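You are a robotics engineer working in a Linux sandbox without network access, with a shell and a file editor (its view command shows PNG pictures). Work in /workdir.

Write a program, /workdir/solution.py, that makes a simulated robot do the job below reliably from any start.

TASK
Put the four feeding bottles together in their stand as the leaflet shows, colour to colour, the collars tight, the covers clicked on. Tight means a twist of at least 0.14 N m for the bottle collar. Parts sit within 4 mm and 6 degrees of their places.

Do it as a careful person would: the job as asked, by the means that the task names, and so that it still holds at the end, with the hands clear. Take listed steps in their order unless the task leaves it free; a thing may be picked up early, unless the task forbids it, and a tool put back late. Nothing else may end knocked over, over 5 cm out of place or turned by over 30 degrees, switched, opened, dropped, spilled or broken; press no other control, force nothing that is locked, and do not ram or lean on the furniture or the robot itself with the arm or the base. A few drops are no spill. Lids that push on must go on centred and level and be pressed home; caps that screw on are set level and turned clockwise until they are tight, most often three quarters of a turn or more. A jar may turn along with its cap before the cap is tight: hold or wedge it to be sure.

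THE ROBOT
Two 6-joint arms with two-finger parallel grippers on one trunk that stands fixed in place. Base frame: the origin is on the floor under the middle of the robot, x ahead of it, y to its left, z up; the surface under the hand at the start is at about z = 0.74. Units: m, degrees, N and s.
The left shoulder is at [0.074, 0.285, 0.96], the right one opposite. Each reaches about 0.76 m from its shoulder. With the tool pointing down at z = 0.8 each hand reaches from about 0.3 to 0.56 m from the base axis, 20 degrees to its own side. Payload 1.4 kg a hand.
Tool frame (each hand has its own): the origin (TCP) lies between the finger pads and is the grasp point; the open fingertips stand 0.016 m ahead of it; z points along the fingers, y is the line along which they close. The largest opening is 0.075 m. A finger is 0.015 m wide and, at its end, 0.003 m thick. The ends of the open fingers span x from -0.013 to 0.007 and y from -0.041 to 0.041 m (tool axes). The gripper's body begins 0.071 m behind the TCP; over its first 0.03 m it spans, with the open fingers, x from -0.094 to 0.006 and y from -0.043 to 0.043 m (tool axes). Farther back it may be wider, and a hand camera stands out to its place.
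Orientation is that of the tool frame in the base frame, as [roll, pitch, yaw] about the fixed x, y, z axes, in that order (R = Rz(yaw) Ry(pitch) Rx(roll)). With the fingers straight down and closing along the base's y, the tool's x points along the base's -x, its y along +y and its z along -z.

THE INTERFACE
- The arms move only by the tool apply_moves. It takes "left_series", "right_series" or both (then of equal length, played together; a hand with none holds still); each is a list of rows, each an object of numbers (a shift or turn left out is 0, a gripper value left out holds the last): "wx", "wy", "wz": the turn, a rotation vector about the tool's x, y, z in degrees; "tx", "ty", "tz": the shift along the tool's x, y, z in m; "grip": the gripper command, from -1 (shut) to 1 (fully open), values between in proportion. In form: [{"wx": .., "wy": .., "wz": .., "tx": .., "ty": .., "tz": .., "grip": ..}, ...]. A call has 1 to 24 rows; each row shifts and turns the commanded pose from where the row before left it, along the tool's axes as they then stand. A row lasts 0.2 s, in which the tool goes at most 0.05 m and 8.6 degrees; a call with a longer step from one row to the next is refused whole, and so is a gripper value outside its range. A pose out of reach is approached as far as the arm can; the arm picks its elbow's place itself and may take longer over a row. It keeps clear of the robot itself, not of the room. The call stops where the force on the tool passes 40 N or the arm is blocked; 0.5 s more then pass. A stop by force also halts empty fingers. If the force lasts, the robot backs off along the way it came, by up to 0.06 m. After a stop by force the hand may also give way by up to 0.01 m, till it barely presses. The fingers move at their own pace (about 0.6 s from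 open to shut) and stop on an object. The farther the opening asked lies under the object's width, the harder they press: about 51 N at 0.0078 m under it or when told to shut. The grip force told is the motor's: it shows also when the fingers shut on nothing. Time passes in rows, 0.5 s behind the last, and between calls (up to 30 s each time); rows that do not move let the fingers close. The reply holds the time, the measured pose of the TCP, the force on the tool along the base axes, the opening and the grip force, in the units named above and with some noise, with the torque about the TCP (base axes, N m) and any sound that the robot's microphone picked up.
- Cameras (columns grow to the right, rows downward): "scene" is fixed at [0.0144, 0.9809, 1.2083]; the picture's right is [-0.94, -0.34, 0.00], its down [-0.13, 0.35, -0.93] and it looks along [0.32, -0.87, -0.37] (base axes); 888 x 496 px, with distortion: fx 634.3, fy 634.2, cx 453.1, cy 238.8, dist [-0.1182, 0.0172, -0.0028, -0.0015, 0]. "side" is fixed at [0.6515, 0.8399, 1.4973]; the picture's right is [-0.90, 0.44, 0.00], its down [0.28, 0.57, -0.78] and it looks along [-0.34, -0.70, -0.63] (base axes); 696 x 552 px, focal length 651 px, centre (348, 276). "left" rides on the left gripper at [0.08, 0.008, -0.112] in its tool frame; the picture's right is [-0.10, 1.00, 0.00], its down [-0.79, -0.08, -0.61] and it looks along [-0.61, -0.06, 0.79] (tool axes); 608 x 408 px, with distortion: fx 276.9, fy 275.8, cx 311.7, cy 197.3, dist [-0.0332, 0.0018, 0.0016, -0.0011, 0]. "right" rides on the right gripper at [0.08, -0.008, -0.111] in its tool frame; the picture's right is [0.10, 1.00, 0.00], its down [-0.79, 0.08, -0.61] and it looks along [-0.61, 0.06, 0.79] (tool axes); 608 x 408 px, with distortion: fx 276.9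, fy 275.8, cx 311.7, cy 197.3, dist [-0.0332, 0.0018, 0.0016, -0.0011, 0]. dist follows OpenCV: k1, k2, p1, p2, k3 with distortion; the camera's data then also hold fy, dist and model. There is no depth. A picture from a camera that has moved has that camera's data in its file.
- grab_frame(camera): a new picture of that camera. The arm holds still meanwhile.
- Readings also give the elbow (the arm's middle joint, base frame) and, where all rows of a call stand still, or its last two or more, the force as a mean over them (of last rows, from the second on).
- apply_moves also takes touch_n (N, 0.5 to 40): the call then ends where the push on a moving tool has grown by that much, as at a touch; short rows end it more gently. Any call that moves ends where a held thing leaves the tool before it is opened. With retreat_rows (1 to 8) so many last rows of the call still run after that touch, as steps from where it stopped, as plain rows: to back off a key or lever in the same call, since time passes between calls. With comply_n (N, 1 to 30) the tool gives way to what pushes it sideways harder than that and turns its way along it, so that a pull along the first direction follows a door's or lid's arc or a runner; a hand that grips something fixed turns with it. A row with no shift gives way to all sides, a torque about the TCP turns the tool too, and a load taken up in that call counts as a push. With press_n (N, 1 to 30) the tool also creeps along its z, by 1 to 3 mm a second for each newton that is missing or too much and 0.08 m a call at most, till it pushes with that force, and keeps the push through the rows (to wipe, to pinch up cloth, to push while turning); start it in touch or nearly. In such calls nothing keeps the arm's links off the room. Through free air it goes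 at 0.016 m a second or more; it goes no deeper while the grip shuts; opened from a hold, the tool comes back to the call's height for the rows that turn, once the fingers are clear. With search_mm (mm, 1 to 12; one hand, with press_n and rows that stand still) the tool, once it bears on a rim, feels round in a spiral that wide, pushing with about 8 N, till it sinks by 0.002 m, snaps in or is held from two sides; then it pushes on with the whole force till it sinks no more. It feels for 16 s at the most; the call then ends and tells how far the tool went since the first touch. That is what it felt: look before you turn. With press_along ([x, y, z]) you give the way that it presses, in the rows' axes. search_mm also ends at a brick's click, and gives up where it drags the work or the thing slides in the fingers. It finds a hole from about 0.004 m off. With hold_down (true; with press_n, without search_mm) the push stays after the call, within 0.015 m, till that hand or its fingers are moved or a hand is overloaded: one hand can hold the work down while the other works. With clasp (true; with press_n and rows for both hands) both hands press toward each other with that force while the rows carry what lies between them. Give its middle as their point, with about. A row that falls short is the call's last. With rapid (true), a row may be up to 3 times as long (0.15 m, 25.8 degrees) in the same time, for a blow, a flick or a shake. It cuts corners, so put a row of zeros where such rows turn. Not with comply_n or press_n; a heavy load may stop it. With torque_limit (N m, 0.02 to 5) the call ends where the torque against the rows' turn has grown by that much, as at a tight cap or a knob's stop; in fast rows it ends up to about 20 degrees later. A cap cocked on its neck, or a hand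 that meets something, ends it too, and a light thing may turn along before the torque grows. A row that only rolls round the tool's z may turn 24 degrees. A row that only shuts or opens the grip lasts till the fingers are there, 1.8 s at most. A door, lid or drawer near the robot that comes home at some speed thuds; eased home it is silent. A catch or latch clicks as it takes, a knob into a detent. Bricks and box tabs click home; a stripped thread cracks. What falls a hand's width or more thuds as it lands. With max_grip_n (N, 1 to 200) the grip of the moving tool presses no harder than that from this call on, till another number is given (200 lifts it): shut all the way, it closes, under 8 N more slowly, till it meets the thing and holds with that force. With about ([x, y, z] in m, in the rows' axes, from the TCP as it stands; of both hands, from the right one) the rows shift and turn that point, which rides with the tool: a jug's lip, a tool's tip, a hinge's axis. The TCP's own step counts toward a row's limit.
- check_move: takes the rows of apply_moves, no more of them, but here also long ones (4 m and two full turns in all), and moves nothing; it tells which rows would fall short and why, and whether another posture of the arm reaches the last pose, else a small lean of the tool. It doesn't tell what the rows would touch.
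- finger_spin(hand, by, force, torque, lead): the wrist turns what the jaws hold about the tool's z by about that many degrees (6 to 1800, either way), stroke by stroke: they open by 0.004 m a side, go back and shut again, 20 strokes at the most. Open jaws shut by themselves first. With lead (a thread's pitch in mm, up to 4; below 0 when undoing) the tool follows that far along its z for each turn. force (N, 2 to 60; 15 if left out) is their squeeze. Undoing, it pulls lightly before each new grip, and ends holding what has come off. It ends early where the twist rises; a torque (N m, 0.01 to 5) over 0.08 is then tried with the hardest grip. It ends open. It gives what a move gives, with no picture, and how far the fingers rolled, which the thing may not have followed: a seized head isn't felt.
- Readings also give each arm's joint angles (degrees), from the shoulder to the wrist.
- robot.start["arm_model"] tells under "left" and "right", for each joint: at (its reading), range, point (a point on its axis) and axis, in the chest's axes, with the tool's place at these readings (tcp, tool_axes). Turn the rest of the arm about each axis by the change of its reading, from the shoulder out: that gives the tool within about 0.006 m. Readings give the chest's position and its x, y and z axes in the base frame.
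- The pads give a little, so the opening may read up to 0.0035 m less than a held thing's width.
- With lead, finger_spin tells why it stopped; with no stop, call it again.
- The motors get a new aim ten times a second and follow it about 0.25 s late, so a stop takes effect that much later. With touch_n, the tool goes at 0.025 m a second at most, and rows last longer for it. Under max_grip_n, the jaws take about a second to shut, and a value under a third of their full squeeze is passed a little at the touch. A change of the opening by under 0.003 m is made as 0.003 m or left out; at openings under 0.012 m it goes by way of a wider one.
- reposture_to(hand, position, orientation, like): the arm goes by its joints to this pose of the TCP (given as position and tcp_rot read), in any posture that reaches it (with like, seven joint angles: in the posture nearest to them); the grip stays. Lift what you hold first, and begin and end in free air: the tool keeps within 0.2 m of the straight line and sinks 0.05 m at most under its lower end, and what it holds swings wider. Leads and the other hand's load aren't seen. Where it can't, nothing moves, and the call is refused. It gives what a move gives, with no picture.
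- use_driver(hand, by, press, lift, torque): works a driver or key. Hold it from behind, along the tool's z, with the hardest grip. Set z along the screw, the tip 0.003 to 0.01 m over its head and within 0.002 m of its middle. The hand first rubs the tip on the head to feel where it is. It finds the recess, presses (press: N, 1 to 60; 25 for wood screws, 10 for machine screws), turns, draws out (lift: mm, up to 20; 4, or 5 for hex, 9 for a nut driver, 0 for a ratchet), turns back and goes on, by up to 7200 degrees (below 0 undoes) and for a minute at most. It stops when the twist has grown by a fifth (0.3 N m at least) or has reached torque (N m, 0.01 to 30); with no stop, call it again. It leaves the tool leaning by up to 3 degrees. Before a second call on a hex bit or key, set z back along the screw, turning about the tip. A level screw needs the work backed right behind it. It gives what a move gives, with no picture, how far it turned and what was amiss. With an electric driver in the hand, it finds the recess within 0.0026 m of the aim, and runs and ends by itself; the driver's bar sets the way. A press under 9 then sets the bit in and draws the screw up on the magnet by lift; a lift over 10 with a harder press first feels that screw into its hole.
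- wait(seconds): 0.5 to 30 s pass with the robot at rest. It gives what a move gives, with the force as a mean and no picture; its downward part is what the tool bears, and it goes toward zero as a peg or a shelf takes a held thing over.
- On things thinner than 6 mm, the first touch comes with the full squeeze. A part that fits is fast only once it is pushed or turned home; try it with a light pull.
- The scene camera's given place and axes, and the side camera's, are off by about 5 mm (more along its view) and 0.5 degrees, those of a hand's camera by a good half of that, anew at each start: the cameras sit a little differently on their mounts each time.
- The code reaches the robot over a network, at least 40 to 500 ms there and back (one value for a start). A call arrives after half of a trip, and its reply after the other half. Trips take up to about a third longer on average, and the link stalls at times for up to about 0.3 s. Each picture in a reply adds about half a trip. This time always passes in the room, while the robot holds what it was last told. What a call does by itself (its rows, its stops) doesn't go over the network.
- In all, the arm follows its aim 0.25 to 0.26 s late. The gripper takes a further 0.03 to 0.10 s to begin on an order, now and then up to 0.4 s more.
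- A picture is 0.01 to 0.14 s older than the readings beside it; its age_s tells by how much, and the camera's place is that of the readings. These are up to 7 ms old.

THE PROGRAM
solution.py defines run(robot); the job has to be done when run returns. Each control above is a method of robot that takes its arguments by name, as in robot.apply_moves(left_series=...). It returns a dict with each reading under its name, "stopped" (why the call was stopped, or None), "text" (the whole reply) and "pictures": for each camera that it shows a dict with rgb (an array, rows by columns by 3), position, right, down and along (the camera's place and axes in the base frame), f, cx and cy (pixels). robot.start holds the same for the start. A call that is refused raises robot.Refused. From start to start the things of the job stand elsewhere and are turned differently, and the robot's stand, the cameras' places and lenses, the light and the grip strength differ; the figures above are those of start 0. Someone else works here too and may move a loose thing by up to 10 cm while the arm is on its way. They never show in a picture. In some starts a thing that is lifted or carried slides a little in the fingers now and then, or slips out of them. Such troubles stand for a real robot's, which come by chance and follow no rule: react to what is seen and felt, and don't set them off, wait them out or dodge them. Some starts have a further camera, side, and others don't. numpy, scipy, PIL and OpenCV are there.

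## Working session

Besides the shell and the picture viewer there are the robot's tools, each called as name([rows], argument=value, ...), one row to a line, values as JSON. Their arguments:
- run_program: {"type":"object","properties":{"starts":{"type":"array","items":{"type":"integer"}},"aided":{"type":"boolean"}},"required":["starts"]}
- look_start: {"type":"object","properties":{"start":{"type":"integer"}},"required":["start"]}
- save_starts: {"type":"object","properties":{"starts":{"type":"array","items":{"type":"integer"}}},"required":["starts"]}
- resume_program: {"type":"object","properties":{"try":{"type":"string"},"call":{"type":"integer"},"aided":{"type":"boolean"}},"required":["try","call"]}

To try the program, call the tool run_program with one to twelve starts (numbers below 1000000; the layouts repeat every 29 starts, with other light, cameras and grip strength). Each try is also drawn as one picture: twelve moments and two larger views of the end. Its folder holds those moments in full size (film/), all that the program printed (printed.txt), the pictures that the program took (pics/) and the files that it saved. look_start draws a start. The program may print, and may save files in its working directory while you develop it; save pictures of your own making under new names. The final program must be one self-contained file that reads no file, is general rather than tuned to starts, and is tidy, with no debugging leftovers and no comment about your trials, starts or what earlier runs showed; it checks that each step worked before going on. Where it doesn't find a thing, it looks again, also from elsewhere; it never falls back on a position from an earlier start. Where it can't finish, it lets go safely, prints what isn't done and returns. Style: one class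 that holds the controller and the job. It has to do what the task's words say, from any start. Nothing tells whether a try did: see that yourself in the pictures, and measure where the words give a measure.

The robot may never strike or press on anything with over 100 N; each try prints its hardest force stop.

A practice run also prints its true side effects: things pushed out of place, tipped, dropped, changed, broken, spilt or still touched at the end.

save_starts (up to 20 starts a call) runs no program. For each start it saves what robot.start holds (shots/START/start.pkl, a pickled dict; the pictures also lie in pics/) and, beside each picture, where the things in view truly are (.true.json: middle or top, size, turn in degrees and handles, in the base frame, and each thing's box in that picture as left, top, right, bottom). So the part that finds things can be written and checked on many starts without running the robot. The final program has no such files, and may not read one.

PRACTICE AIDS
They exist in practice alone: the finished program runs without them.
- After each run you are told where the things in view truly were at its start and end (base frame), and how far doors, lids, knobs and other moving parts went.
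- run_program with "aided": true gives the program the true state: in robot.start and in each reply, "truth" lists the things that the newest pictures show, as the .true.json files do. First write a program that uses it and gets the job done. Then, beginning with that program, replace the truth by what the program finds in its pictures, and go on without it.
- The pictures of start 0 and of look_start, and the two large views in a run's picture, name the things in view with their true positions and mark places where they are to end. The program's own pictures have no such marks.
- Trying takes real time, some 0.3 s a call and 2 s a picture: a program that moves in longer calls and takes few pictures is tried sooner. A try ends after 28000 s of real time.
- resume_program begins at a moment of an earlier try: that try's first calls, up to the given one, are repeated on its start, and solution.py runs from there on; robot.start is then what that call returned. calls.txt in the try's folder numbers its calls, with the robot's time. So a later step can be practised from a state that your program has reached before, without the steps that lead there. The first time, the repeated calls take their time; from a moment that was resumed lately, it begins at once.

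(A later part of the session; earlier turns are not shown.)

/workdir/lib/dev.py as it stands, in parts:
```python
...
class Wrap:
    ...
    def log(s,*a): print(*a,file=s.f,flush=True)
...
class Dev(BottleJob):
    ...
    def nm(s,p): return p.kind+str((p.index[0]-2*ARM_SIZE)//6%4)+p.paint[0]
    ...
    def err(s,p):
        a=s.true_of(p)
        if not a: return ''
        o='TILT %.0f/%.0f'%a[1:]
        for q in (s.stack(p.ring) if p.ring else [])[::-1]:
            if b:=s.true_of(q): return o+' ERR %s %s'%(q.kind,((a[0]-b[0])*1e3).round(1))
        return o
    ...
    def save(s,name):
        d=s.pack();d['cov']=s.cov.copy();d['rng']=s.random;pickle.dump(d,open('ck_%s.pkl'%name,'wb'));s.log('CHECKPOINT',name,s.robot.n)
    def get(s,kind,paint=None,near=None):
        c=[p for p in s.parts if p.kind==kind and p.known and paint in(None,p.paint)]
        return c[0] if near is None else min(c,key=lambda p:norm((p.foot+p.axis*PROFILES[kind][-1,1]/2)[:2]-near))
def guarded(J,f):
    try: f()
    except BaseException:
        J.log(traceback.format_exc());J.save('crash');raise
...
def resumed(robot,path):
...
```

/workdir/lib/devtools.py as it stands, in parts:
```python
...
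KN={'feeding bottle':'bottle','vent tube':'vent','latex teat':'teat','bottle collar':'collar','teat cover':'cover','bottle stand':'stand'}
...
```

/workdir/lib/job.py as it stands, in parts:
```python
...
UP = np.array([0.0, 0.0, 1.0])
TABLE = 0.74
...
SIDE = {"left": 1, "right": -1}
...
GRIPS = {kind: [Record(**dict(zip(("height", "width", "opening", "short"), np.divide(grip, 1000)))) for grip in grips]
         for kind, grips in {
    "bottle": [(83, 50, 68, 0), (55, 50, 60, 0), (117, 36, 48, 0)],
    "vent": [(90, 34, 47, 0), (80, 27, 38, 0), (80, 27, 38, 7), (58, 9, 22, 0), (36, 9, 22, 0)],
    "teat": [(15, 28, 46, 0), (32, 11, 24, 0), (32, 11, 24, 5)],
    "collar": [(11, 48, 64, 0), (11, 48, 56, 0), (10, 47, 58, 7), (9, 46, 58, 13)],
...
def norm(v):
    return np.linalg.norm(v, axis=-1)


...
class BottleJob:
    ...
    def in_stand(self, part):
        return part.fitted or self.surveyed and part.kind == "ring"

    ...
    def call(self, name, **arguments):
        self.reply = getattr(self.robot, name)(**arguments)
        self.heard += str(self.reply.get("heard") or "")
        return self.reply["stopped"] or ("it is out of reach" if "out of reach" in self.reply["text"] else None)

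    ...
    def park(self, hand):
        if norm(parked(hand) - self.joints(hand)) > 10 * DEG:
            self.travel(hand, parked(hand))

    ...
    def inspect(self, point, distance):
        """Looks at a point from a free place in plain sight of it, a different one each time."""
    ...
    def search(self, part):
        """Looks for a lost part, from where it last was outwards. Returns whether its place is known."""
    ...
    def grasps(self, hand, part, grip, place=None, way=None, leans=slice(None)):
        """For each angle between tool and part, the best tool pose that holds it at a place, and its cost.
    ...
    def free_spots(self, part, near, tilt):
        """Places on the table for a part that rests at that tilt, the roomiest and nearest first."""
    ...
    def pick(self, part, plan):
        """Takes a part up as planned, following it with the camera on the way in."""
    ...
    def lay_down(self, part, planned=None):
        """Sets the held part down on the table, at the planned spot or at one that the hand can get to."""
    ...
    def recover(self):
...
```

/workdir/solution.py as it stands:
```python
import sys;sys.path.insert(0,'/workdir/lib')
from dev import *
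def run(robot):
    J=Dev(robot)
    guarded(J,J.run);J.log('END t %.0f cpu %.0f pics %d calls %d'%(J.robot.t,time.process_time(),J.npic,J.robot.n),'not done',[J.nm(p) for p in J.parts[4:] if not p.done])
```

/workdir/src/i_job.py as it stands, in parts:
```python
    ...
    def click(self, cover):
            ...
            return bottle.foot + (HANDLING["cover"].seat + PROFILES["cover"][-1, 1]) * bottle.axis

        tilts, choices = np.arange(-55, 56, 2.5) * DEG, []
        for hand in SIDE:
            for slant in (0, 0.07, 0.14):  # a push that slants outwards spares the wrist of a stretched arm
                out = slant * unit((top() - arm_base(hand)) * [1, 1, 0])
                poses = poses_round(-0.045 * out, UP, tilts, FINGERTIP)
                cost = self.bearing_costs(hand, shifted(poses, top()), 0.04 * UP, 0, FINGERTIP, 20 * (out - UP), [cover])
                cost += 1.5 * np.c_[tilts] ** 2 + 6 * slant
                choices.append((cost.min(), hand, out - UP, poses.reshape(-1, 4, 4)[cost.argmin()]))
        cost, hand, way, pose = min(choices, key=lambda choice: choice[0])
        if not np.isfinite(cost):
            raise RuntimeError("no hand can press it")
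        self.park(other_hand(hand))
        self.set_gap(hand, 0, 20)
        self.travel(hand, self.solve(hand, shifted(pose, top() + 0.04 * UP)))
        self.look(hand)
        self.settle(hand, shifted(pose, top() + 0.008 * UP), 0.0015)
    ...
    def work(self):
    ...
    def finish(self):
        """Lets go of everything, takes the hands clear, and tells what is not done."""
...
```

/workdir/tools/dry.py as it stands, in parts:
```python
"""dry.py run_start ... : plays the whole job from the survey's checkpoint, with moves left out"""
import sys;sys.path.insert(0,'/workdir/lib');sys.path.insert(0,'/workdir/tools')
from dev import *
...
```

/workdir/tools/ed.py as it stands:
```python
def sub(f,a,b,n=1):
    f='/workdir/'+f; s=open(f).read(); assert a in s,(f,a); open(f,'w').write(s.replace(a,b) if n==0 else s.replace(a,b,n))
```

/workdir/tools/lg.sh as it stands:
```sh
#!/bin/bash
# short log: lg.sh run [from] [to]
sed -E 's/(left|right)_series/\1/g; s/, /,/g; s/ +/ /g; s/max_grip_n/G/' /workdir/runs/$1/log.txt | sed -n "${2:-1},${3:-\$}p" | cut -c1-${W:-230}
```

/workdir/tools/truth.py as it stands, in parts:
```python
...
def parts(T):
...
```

```bash
cd /workdir; W=190 tools/lg.sh 029_start70 1266 1330 | grep -v "^ look"; echo ======; W=190 tools/lg.sh 029_start64 1590 1650 | grep -v "^ look"
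```

```text
 #1032 1613.5 right=1 G=200 [0.5395,-0.0468,0.9607] [179.8,29.4,-152.5] F[1.6,-0.2,-0.2] T[0.03,-0.02,-0.04] g60.4/0 stops so far: 1 stops so far=1
CHECKPOINT 1033 1033
STEP cover3g ring green setbacks 0 t 1614 cpu 361 [ 507.64 -391.12 739.85] [0. 0. 1.]
 PLAN 6.0 cover3g right h20 z [ 0.77 0.28 -0.57] lean 55 None cpu 0.8
 #1034 1616.1 right=1 G=200 [0.5394,-0.0473,0.9609] [179.9,29.3,-152.1] F[-1.2,0.4,-1.4] T[-0.01,0.0,-0.01] g66.5/0 stops so far: 1 stops so far=1
 #1035 1619.4 right=13 [0.4545,-0.4107,0.7935] [175.4,50.9,-165.2] F[1.2,-0.4,1.3] T[0.0,-0.01,-0.01] g66.5/0 stops so far: 1 stops so far=1
 #1037 1621.4 right=4 [0.4927,-0.3993,0.7739] [175.0,52.4,-165.6] F[-1.9,1.4,1.5] T[-0.04,0.01,-0.03] g66.5/0 stops so far: 1 stops so far=1
 #1038 1622.1 right=1 [0.4934,-0.3963,0.7713] [174.9,52.1,-165.6] F[-1.8,0.6,1.2] T[-0.02,0.04,0.04] g66.5/0 stops so far: 1 stops so far=1
 #1040 1623.7 right=2 [0.5113,-0.389,0.7597] [175.1,52.4,-165.3] F[-2.1,0.9,-0.4] T[-0.02,0.02,0.07] g66.5/0 stops so far: 1 stops so far=1
 #1041 1624.5 right=1 [0.5137,-0.3884,0.7575] [175.0,52.4,-165.8] F[-1.5,-0.2,1.3] T[0.02,0.06,0.02] g66.5/0 stops so far: 1 stops so far=1
 #1042 1625.2 right=1 [0.5123,-0.3883,0.7564] [174.9,52.3,-165.7] F[1.2,-0.7,1.0] T[0.0,0.0,0.0] g66.5/0 stops so far: 1 stops so far=1
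 #1043 1627.2 right=1 G=10 [0.5111,-0.3872,0.7554] [174.5,52.3,-165.8] F[0.5,-0.4,0.2] T[0.0,0.03,-0.01] g46.7/7 stops so far: 1 stops so far=1
 #1044 1628.4 right=3 [0.5098,-0.3864,0.7846] [174.2,52.0,-166.1] F[-0.4,0.0,-0.6] T[-0.01,-0.04,0.01] g46.7/8 stops so far: 1 stops so far=1
 HOLD cover3g [17.16 0.07 20.27] [-82.08 0.24 -57.12] m0.97 s0.70 g46.7 
TROUBLE cover3g RuntimeError('the hand cannot put it there') ['bring','put']
 #1046 1630.0 wait seconds=0.5 [0.2195,0.5218,1.0241] [179.7,10.5,-125.2] F[1.4,-0.4,-0.4] T[-0.02,0.01,0.0] g59.7/0 [0.5098,-0.3865,0.7846] [174.2,52.0,-166.0] F[1.0,-0.3,-1.1] T[0.01,-0.03
 #1047 1631.1 wait seconds=0.5 [0.2195,0.5218,1.0241] [179.7,10.5,-125.2] F[0.1,-0.5,-0.1] T[0.0,0.01,-0.01] g59.7/0 [0.5099,-0.3865,0.7846] [174.2,52.0,-166.0] F[-0.3,0.4,-0.5] T[-0.03,0.0,
 #1048 1632.4 right=4 [0.5116,-0.3865,0.8489] [174.3,52.2,-165.9] F[0.3,-0.4,-0.9] T[-0.03,-0.01,0.05] g46.7/7 stops so far: 1 stops so far=1
 HOLD cover3g [17.48 0.03 19.98] [-82.65 0.47 -56.29] m0.96 s0.70 g46.7 
 #1050 1634.7 right=5 [0.5005,-0.3738,0.7846] [177.0,53.0,166.1] F[0.5,-0.6,2.6] T[0.04,0.06,0.02] g46.7/8 stops so far: 1 stops so far=1
 HOLD cover3g [17.45 -0.05 20.05] [-82.72 0.56 -56.19] m0.94 s0.70 g46.7 
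 #1052 1635.8 right=1 [0.5033,-0.3734,0.7857] [177.1,53.5,165.8] F[-2.2,0.1,-0.2] T[0.0,-0.04,0.0] g46.7/7 stops so far: 1 stops so far=1
 #1053 1636.7 right=2 [0.5049,-0.3713,0.7701] [176.4,53.8,165.7] F[-1.4,-0.9,-1.0] T[-0.01,-0.06,0.08] g46.7/7 stops so far: 1 stops so far=1
 HOLD cover3g [17.53 -0.12 20.01] [-82.82 0.6 -56.04] m0.92 s0.70 g46.7 
 #1055 1637.7 right=1 [0.5022,-0.3744,0.7655] [177.0,53.2,166.1] F[1.4,0.4,1.1] T[0.04,0.07,-0.01] g46.7/7 stops so far: 1 stops so far=1
 #1056 1638.5 right=1 [0.5022,-0.373,0.766] [177.2,53.3,165.9] F[1.1,-0.6,0.5] T[0.0,0.05,0.01] g46.7/7 stops so far: 1 stops so far=1
 #1057 1639.3 right=1 [0.504,-0.3729,0.7628] [176.3,53.3,165.7] F[-3.8,-0.4,2.1] T[-0.02,-0.04,-0.03] g46.7/7 stops so far: 1 stops so far=1
 #1058 1640.1 right=1 [0.5023,-0.3731,0.7575] [177.1,53.3,165.9] F[0.7,-0.3,0.8] T[0.03,0.02,0.06] g46.7/7 stops so far: 1 stops so far=1
 #1059 1640.9 right=1 [0.5037,-0.373,0.754] [177.0,53.6,165.9] F[-0.4,-0.7,2.8] T[-0.01,0.06,-0.03] g46.7/7 stops so far: 1 stops so far=1
 #1060 1641.7 right=1 [0.5066,-0.3743,0.7537] [176.9,54.3,165.8] F[-1.0,0.6,1.5] T[0.02,0.03,-0.01] g46.7/7 stops so far: 1 stops so far=1
 DOWN cover3g -0.7 [-4.09 1.54 0.73]
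 #1061 1642.5 right=1 [0.507,-0.3753,0.754] [176.9,54.3,165.7] F[-0.6,-0.3,0.4] T[-0.05,-0.03,0.0] g46.7/8 stops so far: 1 stops so far=1
 LETGO cover3g [ -49.7 -534.45 -130.35] [-1.55 0.46 99.99]
 #1062 1643.5 right=1 G=200 [0.507,-0.3751,0.7539] [176.9,54.3,165.7] F[-1.0,-0.1,-0.4] T[0.01,-0.04,-0.02] g65.7/0 stops so far: 1 stops so far=1
 #1063 1644.8 right=4 [0.5087,-0.375,0.8061] [177.0,54.5,165.7] F[1.7,0.1,-1.2] T[0.0,0.03,0.01] g65.7/0 stops so far: 1 stops so far=1
CHECKPOINT 1064 1064
STEP cover3g ring green setbacks 1 t 1645 cpu 366 [ 499.6 -376.96 740. ] [0. 0. 1.]
 #1065 1648.7 right=7 [0.4502,-0.3317,0.92] [-178.6,18.7,148.1] F[3.3,-0.9,-0.3] T[0.03,-0.01,0.06] g65.7/0 stops so far: 1 stops so far=1
 PLAN 4.9 cover3g right h20 z [ 0.34 -0.06 -0.94] lean 20 (array([ 0.35,-0.11, 0.74]),array([0.,0.,1.])) cpu 1.2
 #1067 1651.0 right=1 G=200 [0.4503,-0.3317,0.92] [-178.6,18.7,148.1] F[0.3,0.5,-0.2] T[0.05,0.03,0.03] g65.7/0 stops so far: 1 stops so far=1
 #1068 1652.3 right=4 [0.4863,-0.371,0.8238] [-179.6,17.4,168.1] F[0.8,1.4,-0.1] T[0.02,0.02,-0.03] g65.7/0 stops so far: 1 stops so far=1
 #1070 1653.8 right=3 [0.5,-0.3749,0.7925] [-179.6,17.6,167.7] F[-5.4,1.1,1.1] T[0.01,0.07,0.0] g65.7/0 stops so far: 1 stops so far=1
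 #1071 1654.5 right=1 [0.4992,-0.375,0.7884] [-179.3,17.8,167.8] F[-4.2,0.6,1.3] T[-0.04,-0.06,-0.03] g65.7/0 stops so far: 1 stops so far=1
 #1073 1655.8 right=2 [0.5069,-0.3741,0.7684] [-179.6,17.5,167.9] F[-4.1,0.6,0.3] T[0.03,-0.03,0.0] g65.7/0 stops so far: 1 stops so far=1
 #1074 1656.5 right=1 [0.5078,-0.3747,0.7649] [-179.6,17.5,167.8] F[-1.2,0.4,0.6] T[0.0,0.0,-0.03] g65.7/0 stops so far: 1 stops so far=1
 #1075 1658.5 right=1 G=10 [0.5088,-0.3748,0.7649] [-179.6,17.6,168.2] F[-0.6,-0.3,0.4] T[-0.02,0.04,-0.01] g46.4/8 stops so far: 1 stops so far=1
 #1076 1659.7 right=3 [0.5082,-0.3742,0.7951] [-179.5,17.6,168.3] F[0.4,0.6,-0.4] T[-0.01,-0.02,0.02] g46.4/8 stops so far: 1 stops so far=1
 HOLD cover3g [ 9.97 -0.14 28.73] [-35.29 -0.16 -93.57] m0.88 s0.67 g46.4 
 #1078 1664.7 right=13 [0.3545,-0.1092,0.7988] [179.6,18.6,-152.1] F[-1.3,-0.4,0.0] T[-0.01,0.01,-0.03] g46.4/8 stops so far: 1 stops so far=1
 HOLD cover3g [10.05 -0.05 28.3 ] [-35.66 -0.02 -93.43] m0.76 s0.66 g46.4 
 #1080 1665.8 right=1 [0.3549,-0.112,0.7958] [179.9,18.3,-152.1] F[0.1,0.7,2.0] T[-0.05,0.02,-0.05] g46.4/8 stops so far: 1 stops so far=1
 #1081 1667.0 right=2 [0.3518,-0.1118,0.7771] [179.8,18.2,-151.7] F[-1.9,-2.1,1.1] T[-0.01,0.04,0.05] g46.4/8 stops so far: 1 stops so far=1
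======
 #1294 1987.9 right=2 [0.5853,0.0446,0.9086] [175.8,56.0,-172.9] F[3.2,1.6,2.0] T[-0.05,-0.04,-0.05] g47.9/11 stops so far: 3 stops so far=3
 #1295 1989.0 right=2 [0.5859,0.0448,0.9095] [175.3,56.2,-173.5] F[-2.1,-1.9,-0.2] T[-0.04,-0.02,0.02] g47.9/12 stops so far: 3 stops so far=3
 #1296 1990.1 right=2 [0.5849,0.0456,0.9081] [175.7,56.2,-173.1] F[-6.2,-5.0,2.6] T[0.03,-0.03,0.03] g47.9/12 stops so far: 3 stops so far=3
 #1297 1991.2 right=2 [0.5857,0.0454,0.9074] [175.4,56.5,-173.4] F[1.3,1.0,4.5] T[-0.09,0.03,0.02] g47.7/12 stops so far: 3 stops so far=3
 DOWN cover2y -1.0 [-1.73 -1.24 1.03]
 #1298 1992.4 right=2 [0.5867,0.0457,0.91] [175.2,57.1,-173.7] F[-1.9,-0.8,0.1] T[0.02,-0.02,-0.02] g47.7/12 stops so far: 3 stops so far=3
 LETGO cover2y [3.06 1.67 1.53] [-2.93 -0.62 99.96]
 #1299 1993.5 right=1 G=200 [0.5856,0.0458,0.9107] [175.5,56.6,-173.4] F[-1.1,0.0,1.0] T[0.0,0.02,0.0] g65.7/0 stops so far: 3 stops so far=3
 #1300 1994.8 right=3 [0.5856,0.0453,0.9546] [175.4,56.5,-173.7] F[0.3,-0.4,-1.1] T[0.01,-0.01,0.0] g65.7/0 stops so far: 3 stops so far=3
 VERIFY cover2y [ 0.03 0.04 -0.29] [ 0.75 0.54 100. ] m0.85 s0.79 f1.00 
 #1302 2001.0 right=22 [0.2196,-0.5177,1.0201] [-179.9,9.7,125.3] F[-2.0,1.6,-1.2] T[-0.03,-0.06,0.03] g65.7/0 stops so far: 3 stops so far=3
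 #1303 2005.7 left=1 G=20 [0.2186,0.5201,1.02] [-179.9,10.0,-125.1] F[0.0,0.3,0.1] T[0.02,0.0,0.0] g0.2/0 stops so far: 3 stops so far=3
 #1304 2010.0 left=18 [0.5839,0.0454,0.9776] [-179.6,41.2,139.3] F[-3.0,1.2,-0.8] T[0.02,0.01,0.04] g0.2/0 stops so far: 3 stops so far=3
 #1306 2011.9 left=3 [0.5845,0.0457,0.944] [-179.1,41.2,139.6] F[3.3,-1.4,1.5] T[0.02,-0.06,-0.01] g0.2/0 stops so far: 3 stops so far=3
 #1307 2012.8 left=1 [0.5805,0.0469,0.9454] [-178.8,40.5,140.2] F[2.4,-0.8,-0.1] T[-0.02,-0.02,-0.02] g0.2/0 stops so far: 3 stops so far=3
 #1308 2013.7 left=1 [0.5833,0.0455,0.9485] [-179.2,41.3,139.9] F[-2.2,0.9,-0.4] T[-0.01,-0.04,0.01] g0.2/0 stops so far: 3 stops so far=3
 #1309 2014.5 left=1 [0.5835,0.0458,0.9459] [-179.2,41.3,139.4] F[2.3,-0.8,0.0] T[0.01,0.0,0.02] g0.2/0 stops so far: 3 stops so far=3
 #1310 2015.6 left=2 [0.587,0.0434,0.9428] [-179.4,42.2,139.6] F[4.8,-1.6,2.8] T[0.02,0.05,-0.02] g0.2/0 stops so far: 3 stops so far=3
 #1311 2017.3 left=5 [0.5828,0.0472,0.9386] [-179.0,41.2,140.0] F[1.6,-0.4,10.4] T[-0.02,0.04,-0.01] g0.2/0 stops so far: 3 stops so far=3
 #1312 2019.5 left=5 [0.5862,0.0436,0.9434] [-179.2,42.9,139.6] F[-1.7,0.2,-0.1] T[-0.08,-0.09,-0.01] g0.2/0 stops so far: 4 stopped in row 5 (left hand): the arm was blocked (hand on someth
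 #1313 2021.2 left=5 [0.5825,0.0469,0.9418] [-179.4,41.1,139.9] F[-0.8,0.3,1.7] T[-0.02,0.02,0.0] g0.2/0 stops so far: 4 stops so far=4
 #1314 2022.5 left=3 [0.578,0.0507,0.9734] [-179.1,38.8,140.4] F[-3.5,1.7,-0.9] T[-0.03,-0.02,-0.02] g0.2/0 stops so far: 4 stops so far=4
 #1315 2023.7 left=1 G=200 [0.5785,0.0516,0.9711] [-179.4,38.6,140.5] F[-0.3,-0.3,0.4] T[0.01,0.03,0.03] g59.6/0 stops so far: 4 stops so far=4
 #1316 2028.1 left=18 [0.217,0.5167,1.0246] [179.0,10.0,-124.4] F[1.2,1.2,0.8] T[0.02,0.03,-0.03] g59.6/0 stops so far: 4 stops so far=4
 #1317 2032.5 right=19 [0.5593,0.026,0.9708] [179.8,43.3,-134.8] F[-2.6,-1.7,-0.9] T[0.01,-0.02,-0.03] g65.7/0 stops so far: 4 stops so far=4
 VERIFY cover2y [ 0.04 -0.11 0.36] [ 0.47 0.96 99.99] m0.64 s0.81 f1.00 
TROUBLE cover2y RuntimeError('it has not clicked') ['click']
 #1319 2034.5 wait seconds=0.5 [0.2169,0.5166,1.0245] [179.0,9.9,-124.5] F[0.7,1.0,0.4] T[-0.03,0.01,-0.01] g59.6/0 [0.5593,0.0261,0.9709] [179.8,43.3,-134.8] F[-3.2,-1.3,-0.5] T[0.02,0.0,-0
 #1320 2035.7 wait seconds=0.5 [0.2169,0.5166,1.0245] [179.0,9.9,-124.5] F[0.7,0.9,0.4] T[-0.02,0.01,0.0] g59.6/0 [0.5594,0.0261,0.9709] [179.8,43.3,-134.8] F[-2.7,-1.3,0.4] T[0.01,-0.01,0.0
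CHECKPOINT 1320 1320
STEP cover2y ring yellow setbacks 1 t 2036 cpu 207 [589.98 39.73 870.56] [0. 0.01 1. ]
 #1321 2040.5 right=19 [0.2208,-0.5189,1.0198] [-179.9,10.0,124.7] F[0.4,-1.1,0.4] T[0.04,0.01,0.02] g65.7/0 stops so far: 4 stops so far=4
 #1322 2044.8 left=1 G=20 [0.2162,0.5162,1.0251] [178.9,10.1,-124.6] F[0.4,0.3,-0.2] T[0.01,0.0,0.01] g0.0/0 stops so far: 4 stops so far=4
 #1323 2049.1 left=18 [0.583,0.0435,0.9801] [-179.6,41.2,139.2] F[3.5,-2.4,1.7] T[0.01,0.02,0.02] g0.0/0 stops so far: 4 stops so far=4
 #1325 2050.9 left=3 [0.5824,0.0458,0.9458] [-179.2,41.3,139.8] F[2.9,-2.1,1.1] T[0.0,0.04,-0.04] g0.0/0 stops so far: 4 stops so far=4
 #1326 2052.0 left=2 [0.5853,0.0448,0.9423] [-179.4,41.8,139.7] F[2.1,-0.4,0.6] T[-0.02,-0.02,0.03] g0.0/0 stops so far: 4 stops so far=4
 #1327 2053.7 left=5 [0.584,0.046,0.9391] [-179.3,41.0,139.7] F[1.9,-0.9,11.2] T[0.0,-0.01,0.03] g0.0/0 stops so far: 4 stops so far=4
 #1328 2055.4 left=5 [0.5809,0.0478,0.9342] [-178.9,39.9,140.0] F[-2.8,0.9,17.5] T[0.0,-0.05,-0.02] g0.0/0 stops so far: 4 stops so far=4
 #1329 2057.6 left=5 [0.5881,0.0419,0.9409] [-179.5,42.7,139.2] F[-2.5,2.1,1.1] T[-0.06,-0.05,0.0] g0.0/0 heard: snap stops so far: 5 stopped in row 5 (left hand): the arm was blocked (hand 
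 #1330 2059.2 left=5 [0.5858,0.0454,0.9412] [-179.5,41.3,139.8] F[1.8,-1.3,3.4] T[0.0,-0.04,-0.01] g0.0/0 stops so far: 5 stops so far=5
 #1331 2060.5 left=3 [0.5794,0.0511,0.9647] [-178.9,37.2,140.6] F[-2.4,1.6,-0.4] T[-0.06,-0.01,-0.03] g0.0/0 stops so far: 5 stops so far=5
 GOMISS 18
 #1332 2061.8 left=1 G=200 [0.5793,0.0517,0.9592] [-178.9,36.8,140.6] F[1.4,-1.0,0.7] T[0.0,0.05,0.03] g59.8/0 stops so far: 5 stops so far=5
 #1334 2063.5 left=1 G=200 [0.5789,0.0517,0.9621] [-178.8,36.8,141.0] F[-1.1,0.7,-0.2] T[-0.02,-0.06,0.0] g73.7/0 stops so far: 5 stops so far=5
 #1335 2067.8 left=18 [0.2164,0.5183,1.0223] [179.0,10.1,-124.8] F[1.4,1.1,1.0] T[0.0,-0.01,-0.01] g73.7/0 stops so far: 5 stops so far=5
 #1336 2068.9 right=1 G=200 [0.2208,-0.5188,1.0197] [-179.9,10.0,124.7] F[0.3,0.6,0.5] T[-0.01,0.03,0.03] g74.8/0 stops so far: 5 stops so far=5
END t 2069 cpu 208 pics 245 calls 1336 not done []
```

```bash
cd /workdir; grep -h "was blocked" runs/02[6-9]*/log.txt | sed -E 's/ stops so far.*stopped in/ stopped in/' | cut -c1-420 | head -20; grep -c "was blocked" runs/02[6-9]*/log.txt | grep -v ":0"
```

```text
  #822 1249.5 left_series=6 [0.4153, -0.266, 0.8922] [178.3, 59.5, 122.0] F[-2.4, 9.9, 0.0] T[-0.02, -0.05, 0.04] g63.4/0 stopped in row 6 (left hand): the arm was blocked (hand on something outside); the commanded pose is now the measured one stops so far=1
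TROUBLE collar0p RuntimeError('the left arm was stopped: stopped in row 6 (left hand): the arm was blocked (hand on something outside); the commanded pose is now the measured one') ['bring', 'pick', 'settle', 'glide', 'go']
  #1536 2477.6 right_series=5 [0.5836, -0.0411, 0.9443] [171.3, 47.7, 153.1] F[-2.9, -1.6, 0.7] T[0.0, -0.09, -0.05] g0.0/0 heard: snap stopped in row 5 (right hand): the arm was blocked (hand on something outside); the commanded pose is now the measured one heard=snap stops so far=1
  #1001 1471.3 right_series=4 [0.5534, -0.0333, 0.9349] [178.0, 35.4, -143.7] F[1.1, 0.4, 0.9] T[0.11, -0.05, 0.0] g0.3/0 heard: snap stopped in row 4 (right hand): the arm was blocked (hand on something outside); the commanded pose is now the measured one heard=snap stops so far=1
  #1225 1714.4 right_series=4 [0.5, -0.0922, 0.94] [179.6, 22.0, -159.6] F[-1.9, -0.3, 2.0] T[0.03, -0.04, 0.0] g0.0/0 stopped in row 4 (right hand): the arm was blocked (hand on something outside); the commanded pose is now the measured one stops so far=1
  #1243 1740.5 right_series=4 [0.5029, -0.0926, 0.9405] [179.0, 22.8, -159.9] F[3.6, 1.8, 4.1] T[0.01, -0.03, 0.02] g0.4/0 stopped in row 4 (right hand): the arm was blocked (hand on something outside); the commanded pose is now the measured one stops so far=2
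  #1360 1867.6 right_series=6 [0.499, -0.0936, 0.9401] [178.7, 22.1, -160.1] F[2.1, 1.1, 4.3] T[0.03, -0.06, 0.02] g0.0/44 stopped in row 1 (right hand): the arm was blocked (hand on something outside); the commanded pose is now the measured one stops so far=3
  #1378 1893.0 right_series=6 [0.5006, -0.0919, 0.9402] [179.3, 22.4, -160.1] F[0.6, 0.1, 0.7] T[0.02, -0.08, -0.03] g0.0/0 stopped in row 1 (right hand): the arm was blocked (hand on something outside); the commanded pose is now the measured one stops so far=4
  #1396 1917.8 right_series=6 [0.5022, -0.0925, 0.9406] [179.2, 22.7, -159.9] F[3.6, 2.6, 3.8] T[-0.01, 0.02, -0.03] g0.0/43 stopped in row 1 (right hand): the arm was blocked (hand on something outside); the commanded pose is now the measured one stops so far=5
  #883 1380.7 left_series=6 [0.6042, 0.2395, 0.8823] [-168.4, 28.7, -157.4] F[-0.6, 0.9, 0.5] T[-0.05, -0.09, -0.03] g46.2/36 stopped in row 6 (left hand): the arm was blocked; the commanded pose is now the measured one stops so far=1
  #1212 1876.1 left_series=4 [0.5949, 0.1311, 0.9413] [-179.1, 35.3, 159.9] F[1.0, 0.0, 1.4] T[-0.01, -0.09, 0.03] g0.2/0 heard: snap stopped in row 4 (left hand): the arm was blocked (hand on something outside); the commanded pose is now the measured one heard=snap stops so far=2
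  #1262 1947.3 right_series=5 [0.5846, -0.0562, 0.9449] [-174.4, 48.5, -105.7] F[-4.7, -1.3, 0.1] T[0.01, -0.09, 0.03] g0.0/0 heard: snap stopped in row 5 (right hand): the arm was blocked (hand on something outside); the commanded pose is now the measured one heard=snap stops so far=3
  #1312 2019.5 left_series=5 [0.5862, 0.0436, 0.9434] [-179.2, 42.9, 139.6] F[-1.7, 0.2, -0.1] T[-0.08, -0.09, -0.01] g0.2/0 stopped in row 5 (left hand): the arm was blocked (hand on something outside); the commanded pose is now the measured one stops so far=4
  #1329 2057.6 left_series=5 [0.5881, 0.0419, 0.9409] [-179.5, 42.7, 139.2] F[-2.5, 2.1, 1.1] T[-0.06, -0.05, 0.0] g0.0/0 heard: snap stopped in row 5 (left hand): the arm was blocked (hand on something outside); the commanded pose is now the measured one heard=snap stops so far=5
  #1029 1609.5 right_series=4 [0.5548, -0.0349, 0.9348] [178.3, 35.2, -152.7] F[0.4, 0.1, 0.5] T[0.04, -0.07, 0.01] g0.4/0 heard: snap stopped in row 4 (right hand): the arm was blocked (hand on something outside); the commanded pose is now the measured one heard=snap stops so far=1
runs/028_start31/log.txt:2
runs/028_start35/log.txt:1
runs/028_start41/log.txt:1
runs/028_start55/log.txt:5
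runs/029_start64/log.txt:5
runs/029_start70/log.txt:1
```

```bash
cd /workdir; grep -H -A14 "TROUBLE.*\(left the tool\|slipped\)" runs/02*/log.txt | grep "TROUBLE\|FOUND\|STEP" | sed -E 's/RuntimeError.*\) //; s/ +/ /g; s/look.*FOUND/FOUND/' | cut -c1-190; ls -d runs/02* | wc -l; for r in 024 025 026 027 028 029; do echo $r $(ls -d runs/${r}_* | sed 's/.*start//' | tr '\n' ' '); done
```

```text
runs/024_start0/log.txt:TROUBLE bottle1b ['bring', 'put', 'travel', 'go']
runs/024_start0/log.txt-STEP bottle2y ring yellow setbacks 0 t 173 cpu 20 [330.34 536.78 740. ] [0. 0. 1.]
runs/028_start37/log.txt:TROUBLE collar0p ['bring', 'lay_down', 'put', 'travel', 'go']
runs/028_start37/log.txt-STEP collar0p ring pink setbacks 1 t 1513 cpu 203 [420.19 -23.9 740. ] [-0. 0.01 1. ]
runs/028_start37/log.txt- FOUND:collar0p[417. -27. 740.]
runs/028_start40/log.txt:TROUBLE vent1p ['bring', 'put', 'settle', 'glide', 'go']
runs/028_start41/log.txt:TROUBLE bottle3g ['bring', 'put', 'travel', 'go']
runs/028_start41/log.txt-STEP bottle3g ring green setbacks 1 t 246 cpu 66 [369.29 439.4 740. ] [0.04 0.01 1. ]
runs/028_start41/log.txt- FOUND:bottle3g[355. 410. 769.]
runs/029_start64/log.txt:TROUBLE bottle2y ['bring', 'put', 'travel', 'go', 'go']
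runs/029_start64/log.txt-STEP bottle2y ring yellow setbacks 1 t 165 cpu 28 [591.79 38.15 740. ] [-0. -0.01 1. ]
59
024 0 22
025 10 11 13 14 15 16 17 18 2 3 4 9
026 11 17 4
027 19 20 21 23 24 27 28
028 30 31 35 37 40 41 50 51 53 55
029 29 32 34 36 38 54 60 64 66 69 70 84
```

```bash
cd /workdir; cat > /tmp/e3.py <<'EOF'
import sys;sys.path.insert(0,'/workdir/tools')
from ed import sub
sub('src/i_job.py','''                cost += 1.5 * np.c_[tilts] ** 2 + 6 * slant
''','''                cost += 1.5 * np.c_[tilts] ** 2 + 6 * slant + self.random.uniform(0, cover.setbacks // 2)
''')
EOF
python3 /tmp/e3.py; tools/build.sh; grep "STEP" runs/029_start54/log.txt | sed -n 14,30p | cut -c1-120; grep CHECKPOINT runs/029_start54/log.txt | tr '\n' ' '
cat > tools/flip.py <<'EOF'
import sys;sys.path.insert(0,'/workdir/lib')
from dev import *
def turn_over(J,p,tilt):
    best=None;g=GRIPS[p.kind][0]
    picks={h:J.grasps(h,p,g) for h in SIDE}
    for n,spot in enumerate(J.free_spots(p,p.foot,tilt)):
        if n>40 and best and best[0]<12 or n>150: break
        for h,(poses,cost) in picks.items():
            if np.isfinite(cost).any():
                t=cost+J.grasps(h,p,g,spot,.03*UP,np.isfinite(cost))[1]
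                if np.isfinite(t.min()) and (not best or t.min()<best[0]): best=t.min(),h,poses[t.argmin()],spot
    J.log('TURN',J.nm(p),tilt,best and (best[0],best[1],best[3]))
    if best:
        J.pick(p,Record(hand=best[1],pose=best[2],grip=g));J.lay_down(p,best[3]);J.log('TURNED',p.foot,p.axis,J.err(p))
def run(robot):
    J=resumed(robot,'/workdir/runs/029_start54/ck_448.pkl')
    def go():
        cs=[p for p in J.parts if p.kind=='collar'];vs=[p for p in J.parts if p.kind=='cover']
        cs.sort(key=J.pick_cost);vs.sort(key=J.pick_cost)
        for p,tilts in ((cs[0],(88,180)),(vs[0],(92,180)),(vs[1],(92,)),(cs[1],(88,))):
            try:
                for t in tilts: turn_over(J,p,t)
            except RuntimeError as e: J.log('TROUBLE exp',e);J.recover()
        for p in (cs[0],vs[0],vs[1],cs[1]): p.known,p.lost=False,True;p.foot[:]+=[.03,.03,0];p.foot[2]=TABLE
        for h in SIDE: J.park(h)
        for p in J.parts:
            if J.in_stand(p): p.foot[:]+=[.04,-.05,0]
        J.save('exp')
        J.work();J.finish()
    guarded(J,go);J.log('END t %.0f'%J.robot.t,'not done',[J.nm(p) for p in J.parts[4:] if not p.done])
EOF
cp tools/flip.py solution.py
```

```text
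STEP teat3y ring green setbacks 0 t 549 cpu 135 [ 252.06 -238.88  740.18] [0. 0. 1.]
STEP teat0y ring pink setbacks 0 t 582 cpu 138 [507.39  75.49 740.02] [0. 0. 1.]
STEP collar2y ring yellow setbacks 0 t 617 cpu 143 [ 383.55 -339.93  740.05] [0. 0. 1.]
STEP collar1b ring blue setbacks 0 t 758 cpu 154 [ 372.46 -558.71  739.98] [0. 0. 1.]
STEP collar0p ring pink setbacks 0 t 903 cpu 163 [222.47 -30.7  739.64] [0. 0. 1.]
STEP collar3g ring green setbacks 0 t 1036 cpu 171 [596.66  30.86 739.75] [0. 0. 1.]
STEP cover3g ring green setbacks 0 t 1188 cpu 180 [ 608.74 -278.99  739.78] [0. 0. 1.]
STEP cover2y ring yellow setbacks 0 t 1238 cpu 186 [ 494.42 -349.95  740.04] [0. 0. 1.]
STEP cover0p ring pink setbacks 0 t 1292 cpu 193 [ 568.17 -132.68  739.98] [0. 0. 1.]
STEP cover1b ring blue setbacks 0 t 1356 cpu 199 [ 296.71 -436.21  739.57] [0. 0. 1.]
CHECKPOINT 54 54 CHECKPOINT 82 82 CHECKPOINT 110 110 CHECKPOINT 141 141 CHECKPOINT 175 175 CHECKPOINT 202 202 CHECKPOINT 215 215 CHECKPOINT 230 230 CHECKPOINT 260 260 CHECKPOINT 285 285 CHECKPOINT 311 311 CHECKPOINT 339 339 CHECKPOINT 365 365 CHECKPOINT 392 392 CHECKPOINT 422 422 CHECKPOINT 448 448 CHECKPOINT 537 537 CHECKPOINT 627 627 CHECKPOINT 710 710 CHECKPOINT 809 809 CHECKPOINT 848 848 CHECKPOINT 893 893 CHECKPOINT 939 939 
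```

resume_program(try="029_start54", call=448, aided=true)

```text
start 54: the program ran to its end; ended at 2149 s after 1032 calls; force stops 0; side effects: none; picture: runs/030_start54/film.png
truly, at the start (base frame, m): bottle stand middle [0.426, 0.0, 0.758], turned -90.0 degrees; feeding bottle middle [0.45, 0.281, 0.802], turned 106.0 degrees; vent tube middle [0.575, 0.14, 0.751], turned 86.0 degrees; latex teat middle [0.515, 0.075, 0.76], turned 179.0 degrees; feeding bottle middle [0.582, 0.274, 0.802], turned -105.0 degrees; vent tube middle [0.315, 0.212, 0.751], turned 175.0 degrees; latex teat middle [0.261, -0.239, 0.76], turned -38.0 degrees; feeding bottle middle [0.232, 0.336, 0.802], turned 80.0 degrees; vent tube middle [0.3, 0.131, 0.751], turned 12.0 degrees; latex teat middle [0.328, -0.037, 0.76], turned 142.0 degrees; feeding bottle middle [0.428, 0.433, 0.802], turned 61.0 degrees; vent tube middle [0.274, 0.196, 0.755], turned -9.0 degrees; latex teat middle [0.34, -0.206, 0.76], turned -62.0 degrees; bottle collar middle [0.232, -0.032, 0.75], turned -72.0 degrees; teat cover middle [0.578, -0.132, 0.765], turned -93.0 degrees; bottle collar middle [0.383, -0.559, 0.75], turned 48.0 degrees
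truly, at the end (base frame, m): bottle stand middle [0.426, 0.004, 0.758], turned -90.0 degrees; feeding bottle middle [0.429, 0.138, 0.81], turned -32.0 degrees; vent tube middle [0.432, -0.13, 0.831], turned -37.0 degrees; latex teat middle [0.43, 0.138, 0.894], turned 113.0 degrees; feeding bottle middle [0.43, 0.049, 0.81], turned -154.0 degrees; vent tube middle [0.432, -0.042, 0.831], turned -15.0 degrees; latex teat middle [0.431, -0.13, 0.894], turned 94.0 degrees; feeding bottle middle [0.431, -0.042, 0.81], turned 29.0 degrees; vent tube middle [0.431, 0.048, 0.831], turned 95.0 degrees; latex teat middle [0.43, 0.047, 0.894], turned 154.0 degrees; feeding bottle middle [0.431, -0.13, 0.81], turned -119.0 degrees; vent tube middle [0.43, 0.138, 0.831], turned -113.0 degrees; latex teat middle [0.431, -0.042, 0.894], turned -102.0 degrees; bottle collar middle [0.429, 0.138, 0.87], turned 121.0 degrees; teat cover middle [0.429, 0.138, 0.896], turned -93.0 degrees; bottle collar middle [0.415, 0.31, 0.75], turned -126.0 degrees
The collar for the blue ring: the right hand does not get to its place.
The collar for the blue ring: the left hand does not get to its place.
The collar for the blue ring: it does not go down on its place.
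The cover for the green ring: it is not where it was.
The cover for the green ring: it is not where it was.
Not done: a blue collar, a blue cover.
```

```bash
cd /workdir; grep "STEP\|TURN\|TROUBLE\|PLAN\|FOUND\|LOST\|END\|LETGO\|GOMISS" runs/030_start54/log.txt | sed -E 's/ +/ /g; s/look ([0-9]+) .* (FOUND|LOST)/look \1 \2/; s/array//g' | cut -c1-190
```

```text
TURN collar2y 88 (np.float64(2.5151104616929474), 'right', (([ 0.51, -0.5 , 0.76]), ([-0.71, 0.71, 0.03])))
 look 111 LOST:cover2y[ 496. -350. 740.]
 look 112 FOUND:cover2y[ 497. -349. 740.]
 LETGO collar2y [ 92.57 -457.25 -98.26] [-70.38 71.03 1.4 ]
TURNED [ 0.51 -0.5 0.76] [-0.68 0.73 0.03] 
TURN collar2y 180 None
TURN cover3g 92 (np.float64(1.9190051355642197), 'right', (([ 0.28, -0.26, 0.77]), ([ 0.71, -0.71, -0.03])))
 LETGO cover3g [-144.35 -128.67 -106.41] [ 70.52 -70.78 -4.03]
TURNED [ 0.28 -0.26 0.77] [ 0.68 -0.73 -0.04] 
TURN cover3g 180 (np.float64(3.5413752391723223), 'right', (([ 0.59, -0.25, 0.79]), ([ 0., 0., -1.])))
 GOMISS 19
 LETGO cover3g [ 178.84 -117.08 -76.48] [ 1.61 0.29 -99.99]
TURNED [ 0.61 -0.25 0.79] [ 0. 0. -1.] 
TURN cover2y 92 (np.float64(1.9884917714650354), 'right', (([ 0.56, -0.34, 0.77]), ([-1. , 0. , -0.03])))
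 LETGO cover2y [ 143.96 -298.29 -104.58] [-99.91 0.03 -4.23]
 look 133 LOST:cover2y[ 559. -340. 765.]
TURNED [ 0.56 -0.34 0.77] [-1. 0. -0.03] 
TURN collar1b 88 (np.float64(2.4300209124775374), 'right', (([ 0.39, -0.51, 0.76]), ([-0.71, -0.71, 0.03])))
 look 134 FOUND:cover2y[ 548. -336. 765.]
 LETGO collar1b [ -28.44 -560.59 -99.25] [-70.81 -70.54 3.2 ]
 look 139 LOST:collar2y[ 514. -497. 764.]
TURNED [ 0.36 -0.55 0.76] [ 0. 0. -1.] TILT 180/180 ERR teat [ 5.3 -0.1 -1.4]
STEP collar1b ring blue setbacks 0 t 779 cpu 23 [ 388.15 -519.36 740. ] [ 0. 0. -1.]
 look 140 FOUND:collar1b[ 359. -559. 738.]
 look 142 FOUND:collar2y[ 509. -492. 766.]
 look 143 FOUND:cover3g[ 608. -250. 791.]
 look 144 FOUND:collar2y[ 428. -708. 765.]
 look 145 FOUND:cover2y[ 558. -333. 770.]
 STANDLOST
 PLAN 7.0 collar1b right h11 z [ 0.75 0.13 -0.64] lean 130 (([ 0.29, -0.27, 0.76]), ([-0. , -1. , 0.03])) cpu 8.0
 LETGO collar1b [-125.88 -317.07 -99.58] [ 0.12 -99.91 4.15]
STEP collar1b ring blue setbacks 0.5 t 871 cpu 65 [ 281.53 -321.23 761.1 ] [ 0. 0. -1.]
 PLAN 7.4 collar1b right h11 z [ 0. -0.64 -0.77] lean 140 (([0.35, 0.31, 0.76]), ([0. , 1. , 0.03])) cpu 9.9
TROUBLE collar1b RuntimeError('the right hand does not get to its place') ['bring', 'pick', 'settle']
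STEP collar1b ring blue setbacks 1.5 t 894 cpu 75 [ 281.89 -321.27 761.1 ] [ 0. -0. -1.]
 PLAN 7.1 collar1b left h11 z [ 0.13 -0.75 -0.64] lean 130 (([0.36, 0.31, 0.76]), ([-0.71, 0.71, 0.03])) cpu 11.0
 LETGO collar1b [ -59.05 264.54 -100.05] [-70.45 70.87 3.73]
STEP collar1b ring blue setbacks 2.0 t 946 cpu 90 [319.96 356.12 760.87] [ 0.4 -0.22 -0.89]
 PLAN 6.3 collar1b left h11 z [-0.44 0.21 -0.87] lean 125 (([0.35, 0.31, 0.76]), ([0. , 1. , 0.03])) cpu 8.0
 LETGO collar1b [-67.87 263.14 -97.61] [ 0.55 99.91 4.2 ]
STEP collar1b ring blue setbacks 2.5 t 989 cpu 100 [358.04 352.22 761.1 ] [ 0. 0. -1.]
 PLAN 7.0 collar1b left h11 z [ 0.49 -0.59 -0.64] lean 130 (([0.41, 0.36, 0.76]), ([-0. , -1. , 0.03])) cpu 8.6
 look 171 LOST:collar0p[221. -32. 740.]
 LETGO collar1b [ -6.39 313.76 -100.59] [ 0.63 -99.88 4.83]
STEP collar0p ring pink setbacks 0 t 1026 cpu 110 [220.63 -31.73 739.65] [0. 0. 1.]
 look 177 FOUND:collar0p[221. -32. 740.]
 PLAN 3.2 collar0p left h11 z [-0.11 0.13 -0.98] lean 10 None cpu 1.7
 LETGO collar0p [-1.74 -0.7 1.02] [ 0.01 0.51 100. ]
STEP collar2y ring yellow setbacks 0 t 1166 cpu 118 [ 516.04 -495.95 764.42] [-0.68 0.73 -0. ]
 PLAN 3.4 collar2y right h11 z [ 0.63 -0.53 -0.56] lean 35 None cpu 0.7
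 LETGO collar2y [ 0.81 -1.79 0.17] [-1.08 1.27 99.99]
STEP collar3g ring green setbacks 0 t 1307 cpu 127 [594.65 28.84 739.72] [0. 0. 1.]
 PLAN 3.1 collar3g left h11 z [ 0.32 -0.56 -0.77] lean 40 None cpu 1.1
 LETGO collar3g [-0.18 -1.76 1.57] [-0.55 0.87 99.99]
STEP collar1b ring blue setbacks 3.0 t 1452 cpu 135 [412.84 298.61 761.11] [ 0. 0. -1.]
 PLAN 6.8 collar1b left h11 z [ 0.38 -0.66 -0.64] lean 130 (([0.41, 0.36, 0.76]), ([-0. , -1. , 0.03])) cpu 10.5
 LETGO collar1b [ -5.45 313.69 -100.75] [ -0.2 -99.94 3.37]
 look 223 LOST:collar1b[413. 361. 764.]
STEP collar1b ring blue setbacks 3.5 t 1495 cpu 149 [413.33 360.71 763.79] [-0. -1. 0.03]
 look 224 FOUND:collar1b[406. 313. 761.]
 PLAN 6.8 collar1b left h11 z [ 0.38 -0.66 -0.64] lean 130 (([0.41, 0.36, 0.76]), ([-0. , -1. , 0.03])) cpu 10.5
 LETGO collar1b [ -5.75 312.86 -99.91] [ -0.06 -99.94 3.47]
STEP collar1b ring blue setbacks 4.0 t 1540 cpu 162 [419.4 307.38 761.1 ] [ 0. 0. -1.]
 PLAN 6.8 collar1b left h11 z [ 0.38 -0.66 -0.64] lean 130 (([0.41, 0.36, 0.76]), ([-0. , -1. , 0.03])) cpu 11.3
 LETGO collar1b [ -6.05 313.49 -100.9 ] [ 0.06 -99.94 3.56]
STEP collar1b ring blue setbacks 4.5 t 1583 cpu 177 [408.46 305.56 761.1 ] [ 0. 0. -1.]
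 PLAN 6.8 collar1b left h11 z [ 0.38 -0.66 -0.64] lean 130 (([0.41, 0.36, 0.76]), ([-0. , -1. , 0.03])) cpu 9.5
 LETGO collar1b [ -6.58 314.41 -100.34] [ 0.3 -99.92 3.99]
STEP collar1b ring blue setbacks 5.0 t 1622 cpu 188 [415.01 310.43 752.08] [-0.22 0.5 0.84]
 PLAN 2.2 collar1b left h11 z [ 0.2 -0.15 -0.97] lean 20 None cpu 1.2
TROUBLE collar1b RuntimeError('the left hand does not get to its place') ['bring', 'put', 'settle']
 LETGO collar1b [ 89.65 272.39 -110.9 ] [-2.15 -0.05 99.98]
STEP collar1b ring blue setbacks 6.0 t 1678 cpu 193 [507.81 321.81 740.48] [0. 0. 1.]
 PLAN 2.4 collar1b left h11 z [ 0.17 0. -0.98] lean 10 None cpu 1.3
TROUBLE collar1b RuntimeError('it does not go down on its place') ['bring', 'put']
 LETGO collar1b [ 119.53 242.16 -117.3 ] [ -0.87 0.06 100. ]
STEP collar1b ring blue setbacks 7.0 t 1756 cpu 203 [537.43 289.47 761.1 ] [ 0. 0. -1.]
 PLAN 6.6 collar1b left h11 z [ 0.77 0. -0.64] lean 130 (([0.41, 0.36, 0.76]), ([-0. , -1. , 0.03])) cpu 8.9
 LETGO collar1b [ -3.63 314.28 -100.5 ] [ 0.02 -99.95 3.3 ]
STEP collar1b ring blue setbacks 7.5 t 1787 cpu 214 [414.72 306.17 761.1 ] [ 0. 0. -1.]
 PLAN 6.8 collar1b left h11 z [ 0.38 -0.66 -0.64] lean 130 (([0.41, 0.36, 0.76]), ([-0. , -1. , 0.03])) cpu 9.8
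 LETGO collar1b [ -5.36 313.52 -100.27] [ 0.42 -99.9 4.41]
STEP collar1b ring blue setbacks 8.0 t 1828 cpu 227 [409.77 313.74 754.12] [ 0.65 -0.05 -0.76]
 PLAN 6.8 collar1b left h11 z [-0.18 0.01 -0.98] lean 130 (([0.35, 0.31, 0.76]), ([0. , 1. , 0.03])) cpu 9.1
 LETGO collar1b [-65.67 263.03 -98.3 ] [-0.44 99.93 3.74]
STEP collar1b ring blue setbacks 8.5 t 1872 cpu 238 [355.19 345.28 761.1 ] [ 0. 0. -1.]
 PLAN 7.0 collar1b left h11 z [ 0.49 -0.59 -0.64] lean 130 (([0.41, 0.36, 0.76]), ([-0. , -1. , 0.03])) cpu 9.8
 LETGO collar1b [ -5.08 314.2 -100.87] [ 0.15 -99.94 3.6 ]
STEP cover2y ring yellow setbacks 0 t 1911 cpu 251 [ 557.27 -332.15 769.56] [-0.96 -0.08 -0.26]
 PLAN 3.8 cover2y right h20 z [ 0.82 0.06 -0.57] lean 50 None cpu 0.7
 LETGO cover2y [ 1.53 -0.43 0.99] [-2.48 -0.1 99.97]
STEP cover3g ring green setbacks 0 t 1972 cpu 256 [ 607.04 -248.32 790.95] [ 0. 0. -1.]
 PLAN 6.4 cover3g right h20 z [ 0.81 0.14 -0.57] lean 125 (([ 0.37, -0.33, 0.77]), ([-0.71, 0.71, -0.03])) cpu 8.2
 LETGO cover3g [ -48.76 -195.87 -107.34] [-70.21 71.14 -3.17]
STEP cover3g ring green setbacks 0.5 t 2007 cpu 266 [ 369.02 -324.09 765.46] [-0.71 0.7 -0.03]
 PLAN 3.7 cover3g right h20 z [ 0.41 -0.71 -0.58] lean 40 None cpu 1.0
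TROUBLE cover3g RuntimeError('it is not where it was') ['bring', 'pick']
STEP cover3g ring green setbacks 1.5 t 2018 cpu 267 [ 364.65 -317.02 764.9 ] [-0.73 0.68 -0.04]
 PLAN 3.9 cover3g right h20 z [ 0.4 -0.55 -0.73] lean 50 None cpu 1.0
TROUBLE cover3g RuntimeError('it is not where it was') ['bring', 'pick']
STEP cover3g ring green setbacks 2.5 t 2026 cpu 270 [ 369.35 -325.54 770.08] [-0.65 0.67 -0.36]
 PLAN 4.4 cover3g right h20 z [ 0.43 -0.66 -0.61] lean 60 None cpu 0.9
 LETGO cover3g [-0.57 -0.03 -0.82] [ 0.86 -0.91 99.99]
STEP cover0p ring pink setbacks 0 t 2080 cpu 277 [ 565.42 -134.65 739.87] [0. 0. 1.]
 PLAN 2.7 cover0p right h20 z [ 0.41 0.49 -0.77] lean 40 None cpu 1.2
 LETGO cover0p [1.03 1.9 0.34] [-0.71 -1.26 99.99]
END t 2149 not done ['collar1b', 'cover1b']
```

```bash
cd /workdir; grep "look 14[0-9]\|look 139" runs/030_start54/log.txt | cut -c1-260; cat > tools/flip2.py <<'EOF'
import sys;sys.path.insert(0,'/workdir/lib');sys.path.insert(0,'/workdir/tools')
from dev import *
from flip import turn_over
def run(robot):
    J=resumed(robot,'/workdir/runs/029_start54/ck_448.pkl')
    def go():
        cs=[p for p in J.parts if p.kind=='collar']
        cs.sort(key=J.pick_cost);p=cs[0]
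        for t in (90,91,90,89,92,90,91,89.5,90.5,90):
            try:
                J.search(p)
                if abs(p.axis[2])<.5: turn_over(J,p,0);J.search(p)
                turn_over(J,p,t);J.call('wait',seconds=2);J.inspect(p.foot,.25)
                J.log('RESULT',t,[(np.round(np.array(x['centre'])*1e3),x['tilt']) for x in J.robot.truth if KN.get(x['name'])=='collar' and norm(x['centre']-p.foot)<.08])
            except RuntimeError as e: J.log('TROUBLE exp',e);J.recover()
        J.finish()
    guarded(J,go)
EOF
cp tools/flip2.py solution.py
```

```text
  look 139 #574 right colb100 coly28 covb75 LOST:collar2y[ 514. -497.  764.]
  look 140 #577 right colb81 FOUND:collar1b[ 359. -559.  738.]
  look 141 #579 right riny0 ring0 botg0 teay0 colb90 covp64 covb78
  look 142 #581 right colb63 coly87 FOUND:collar2y[ 509. -492.  766.]
  look 143 #583 right ring0 botg0 coly8 covp78 covg94 LOST:collar2y[ 509. -492.  766.] FOUND:cover3g[ 608. -250.  791.]
  look 144 #585 right coly97 covg91 FOUND:collar2y[ 428. -708.  765.]
  look 145 #587 right riny0 ring0 boty0 botg0 venp0 teay0 teay0 colg92 covp34 covy95 covg96 FOUND:cover2y[ 558. -333.  770.]
  look 146 #589 right covp56 covy86 covg91
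  look 147 #591 right rinp0 rinb0 riny0 ring0 botb0 boty0 botg4 teay0 teay0 colg95 covp90 covy86 covg88
  look 148 #593 right rinp100 rinb76 riny91 ring100 botp88 botb80 boty75 botg77 teay89 teay86 teay86 teay87 colg95 covp84 covy84 covg94
  look 149 #596 right ring84 botg91 teay75 colb91 coly81 covp76 covb57 covy92 covg96
```

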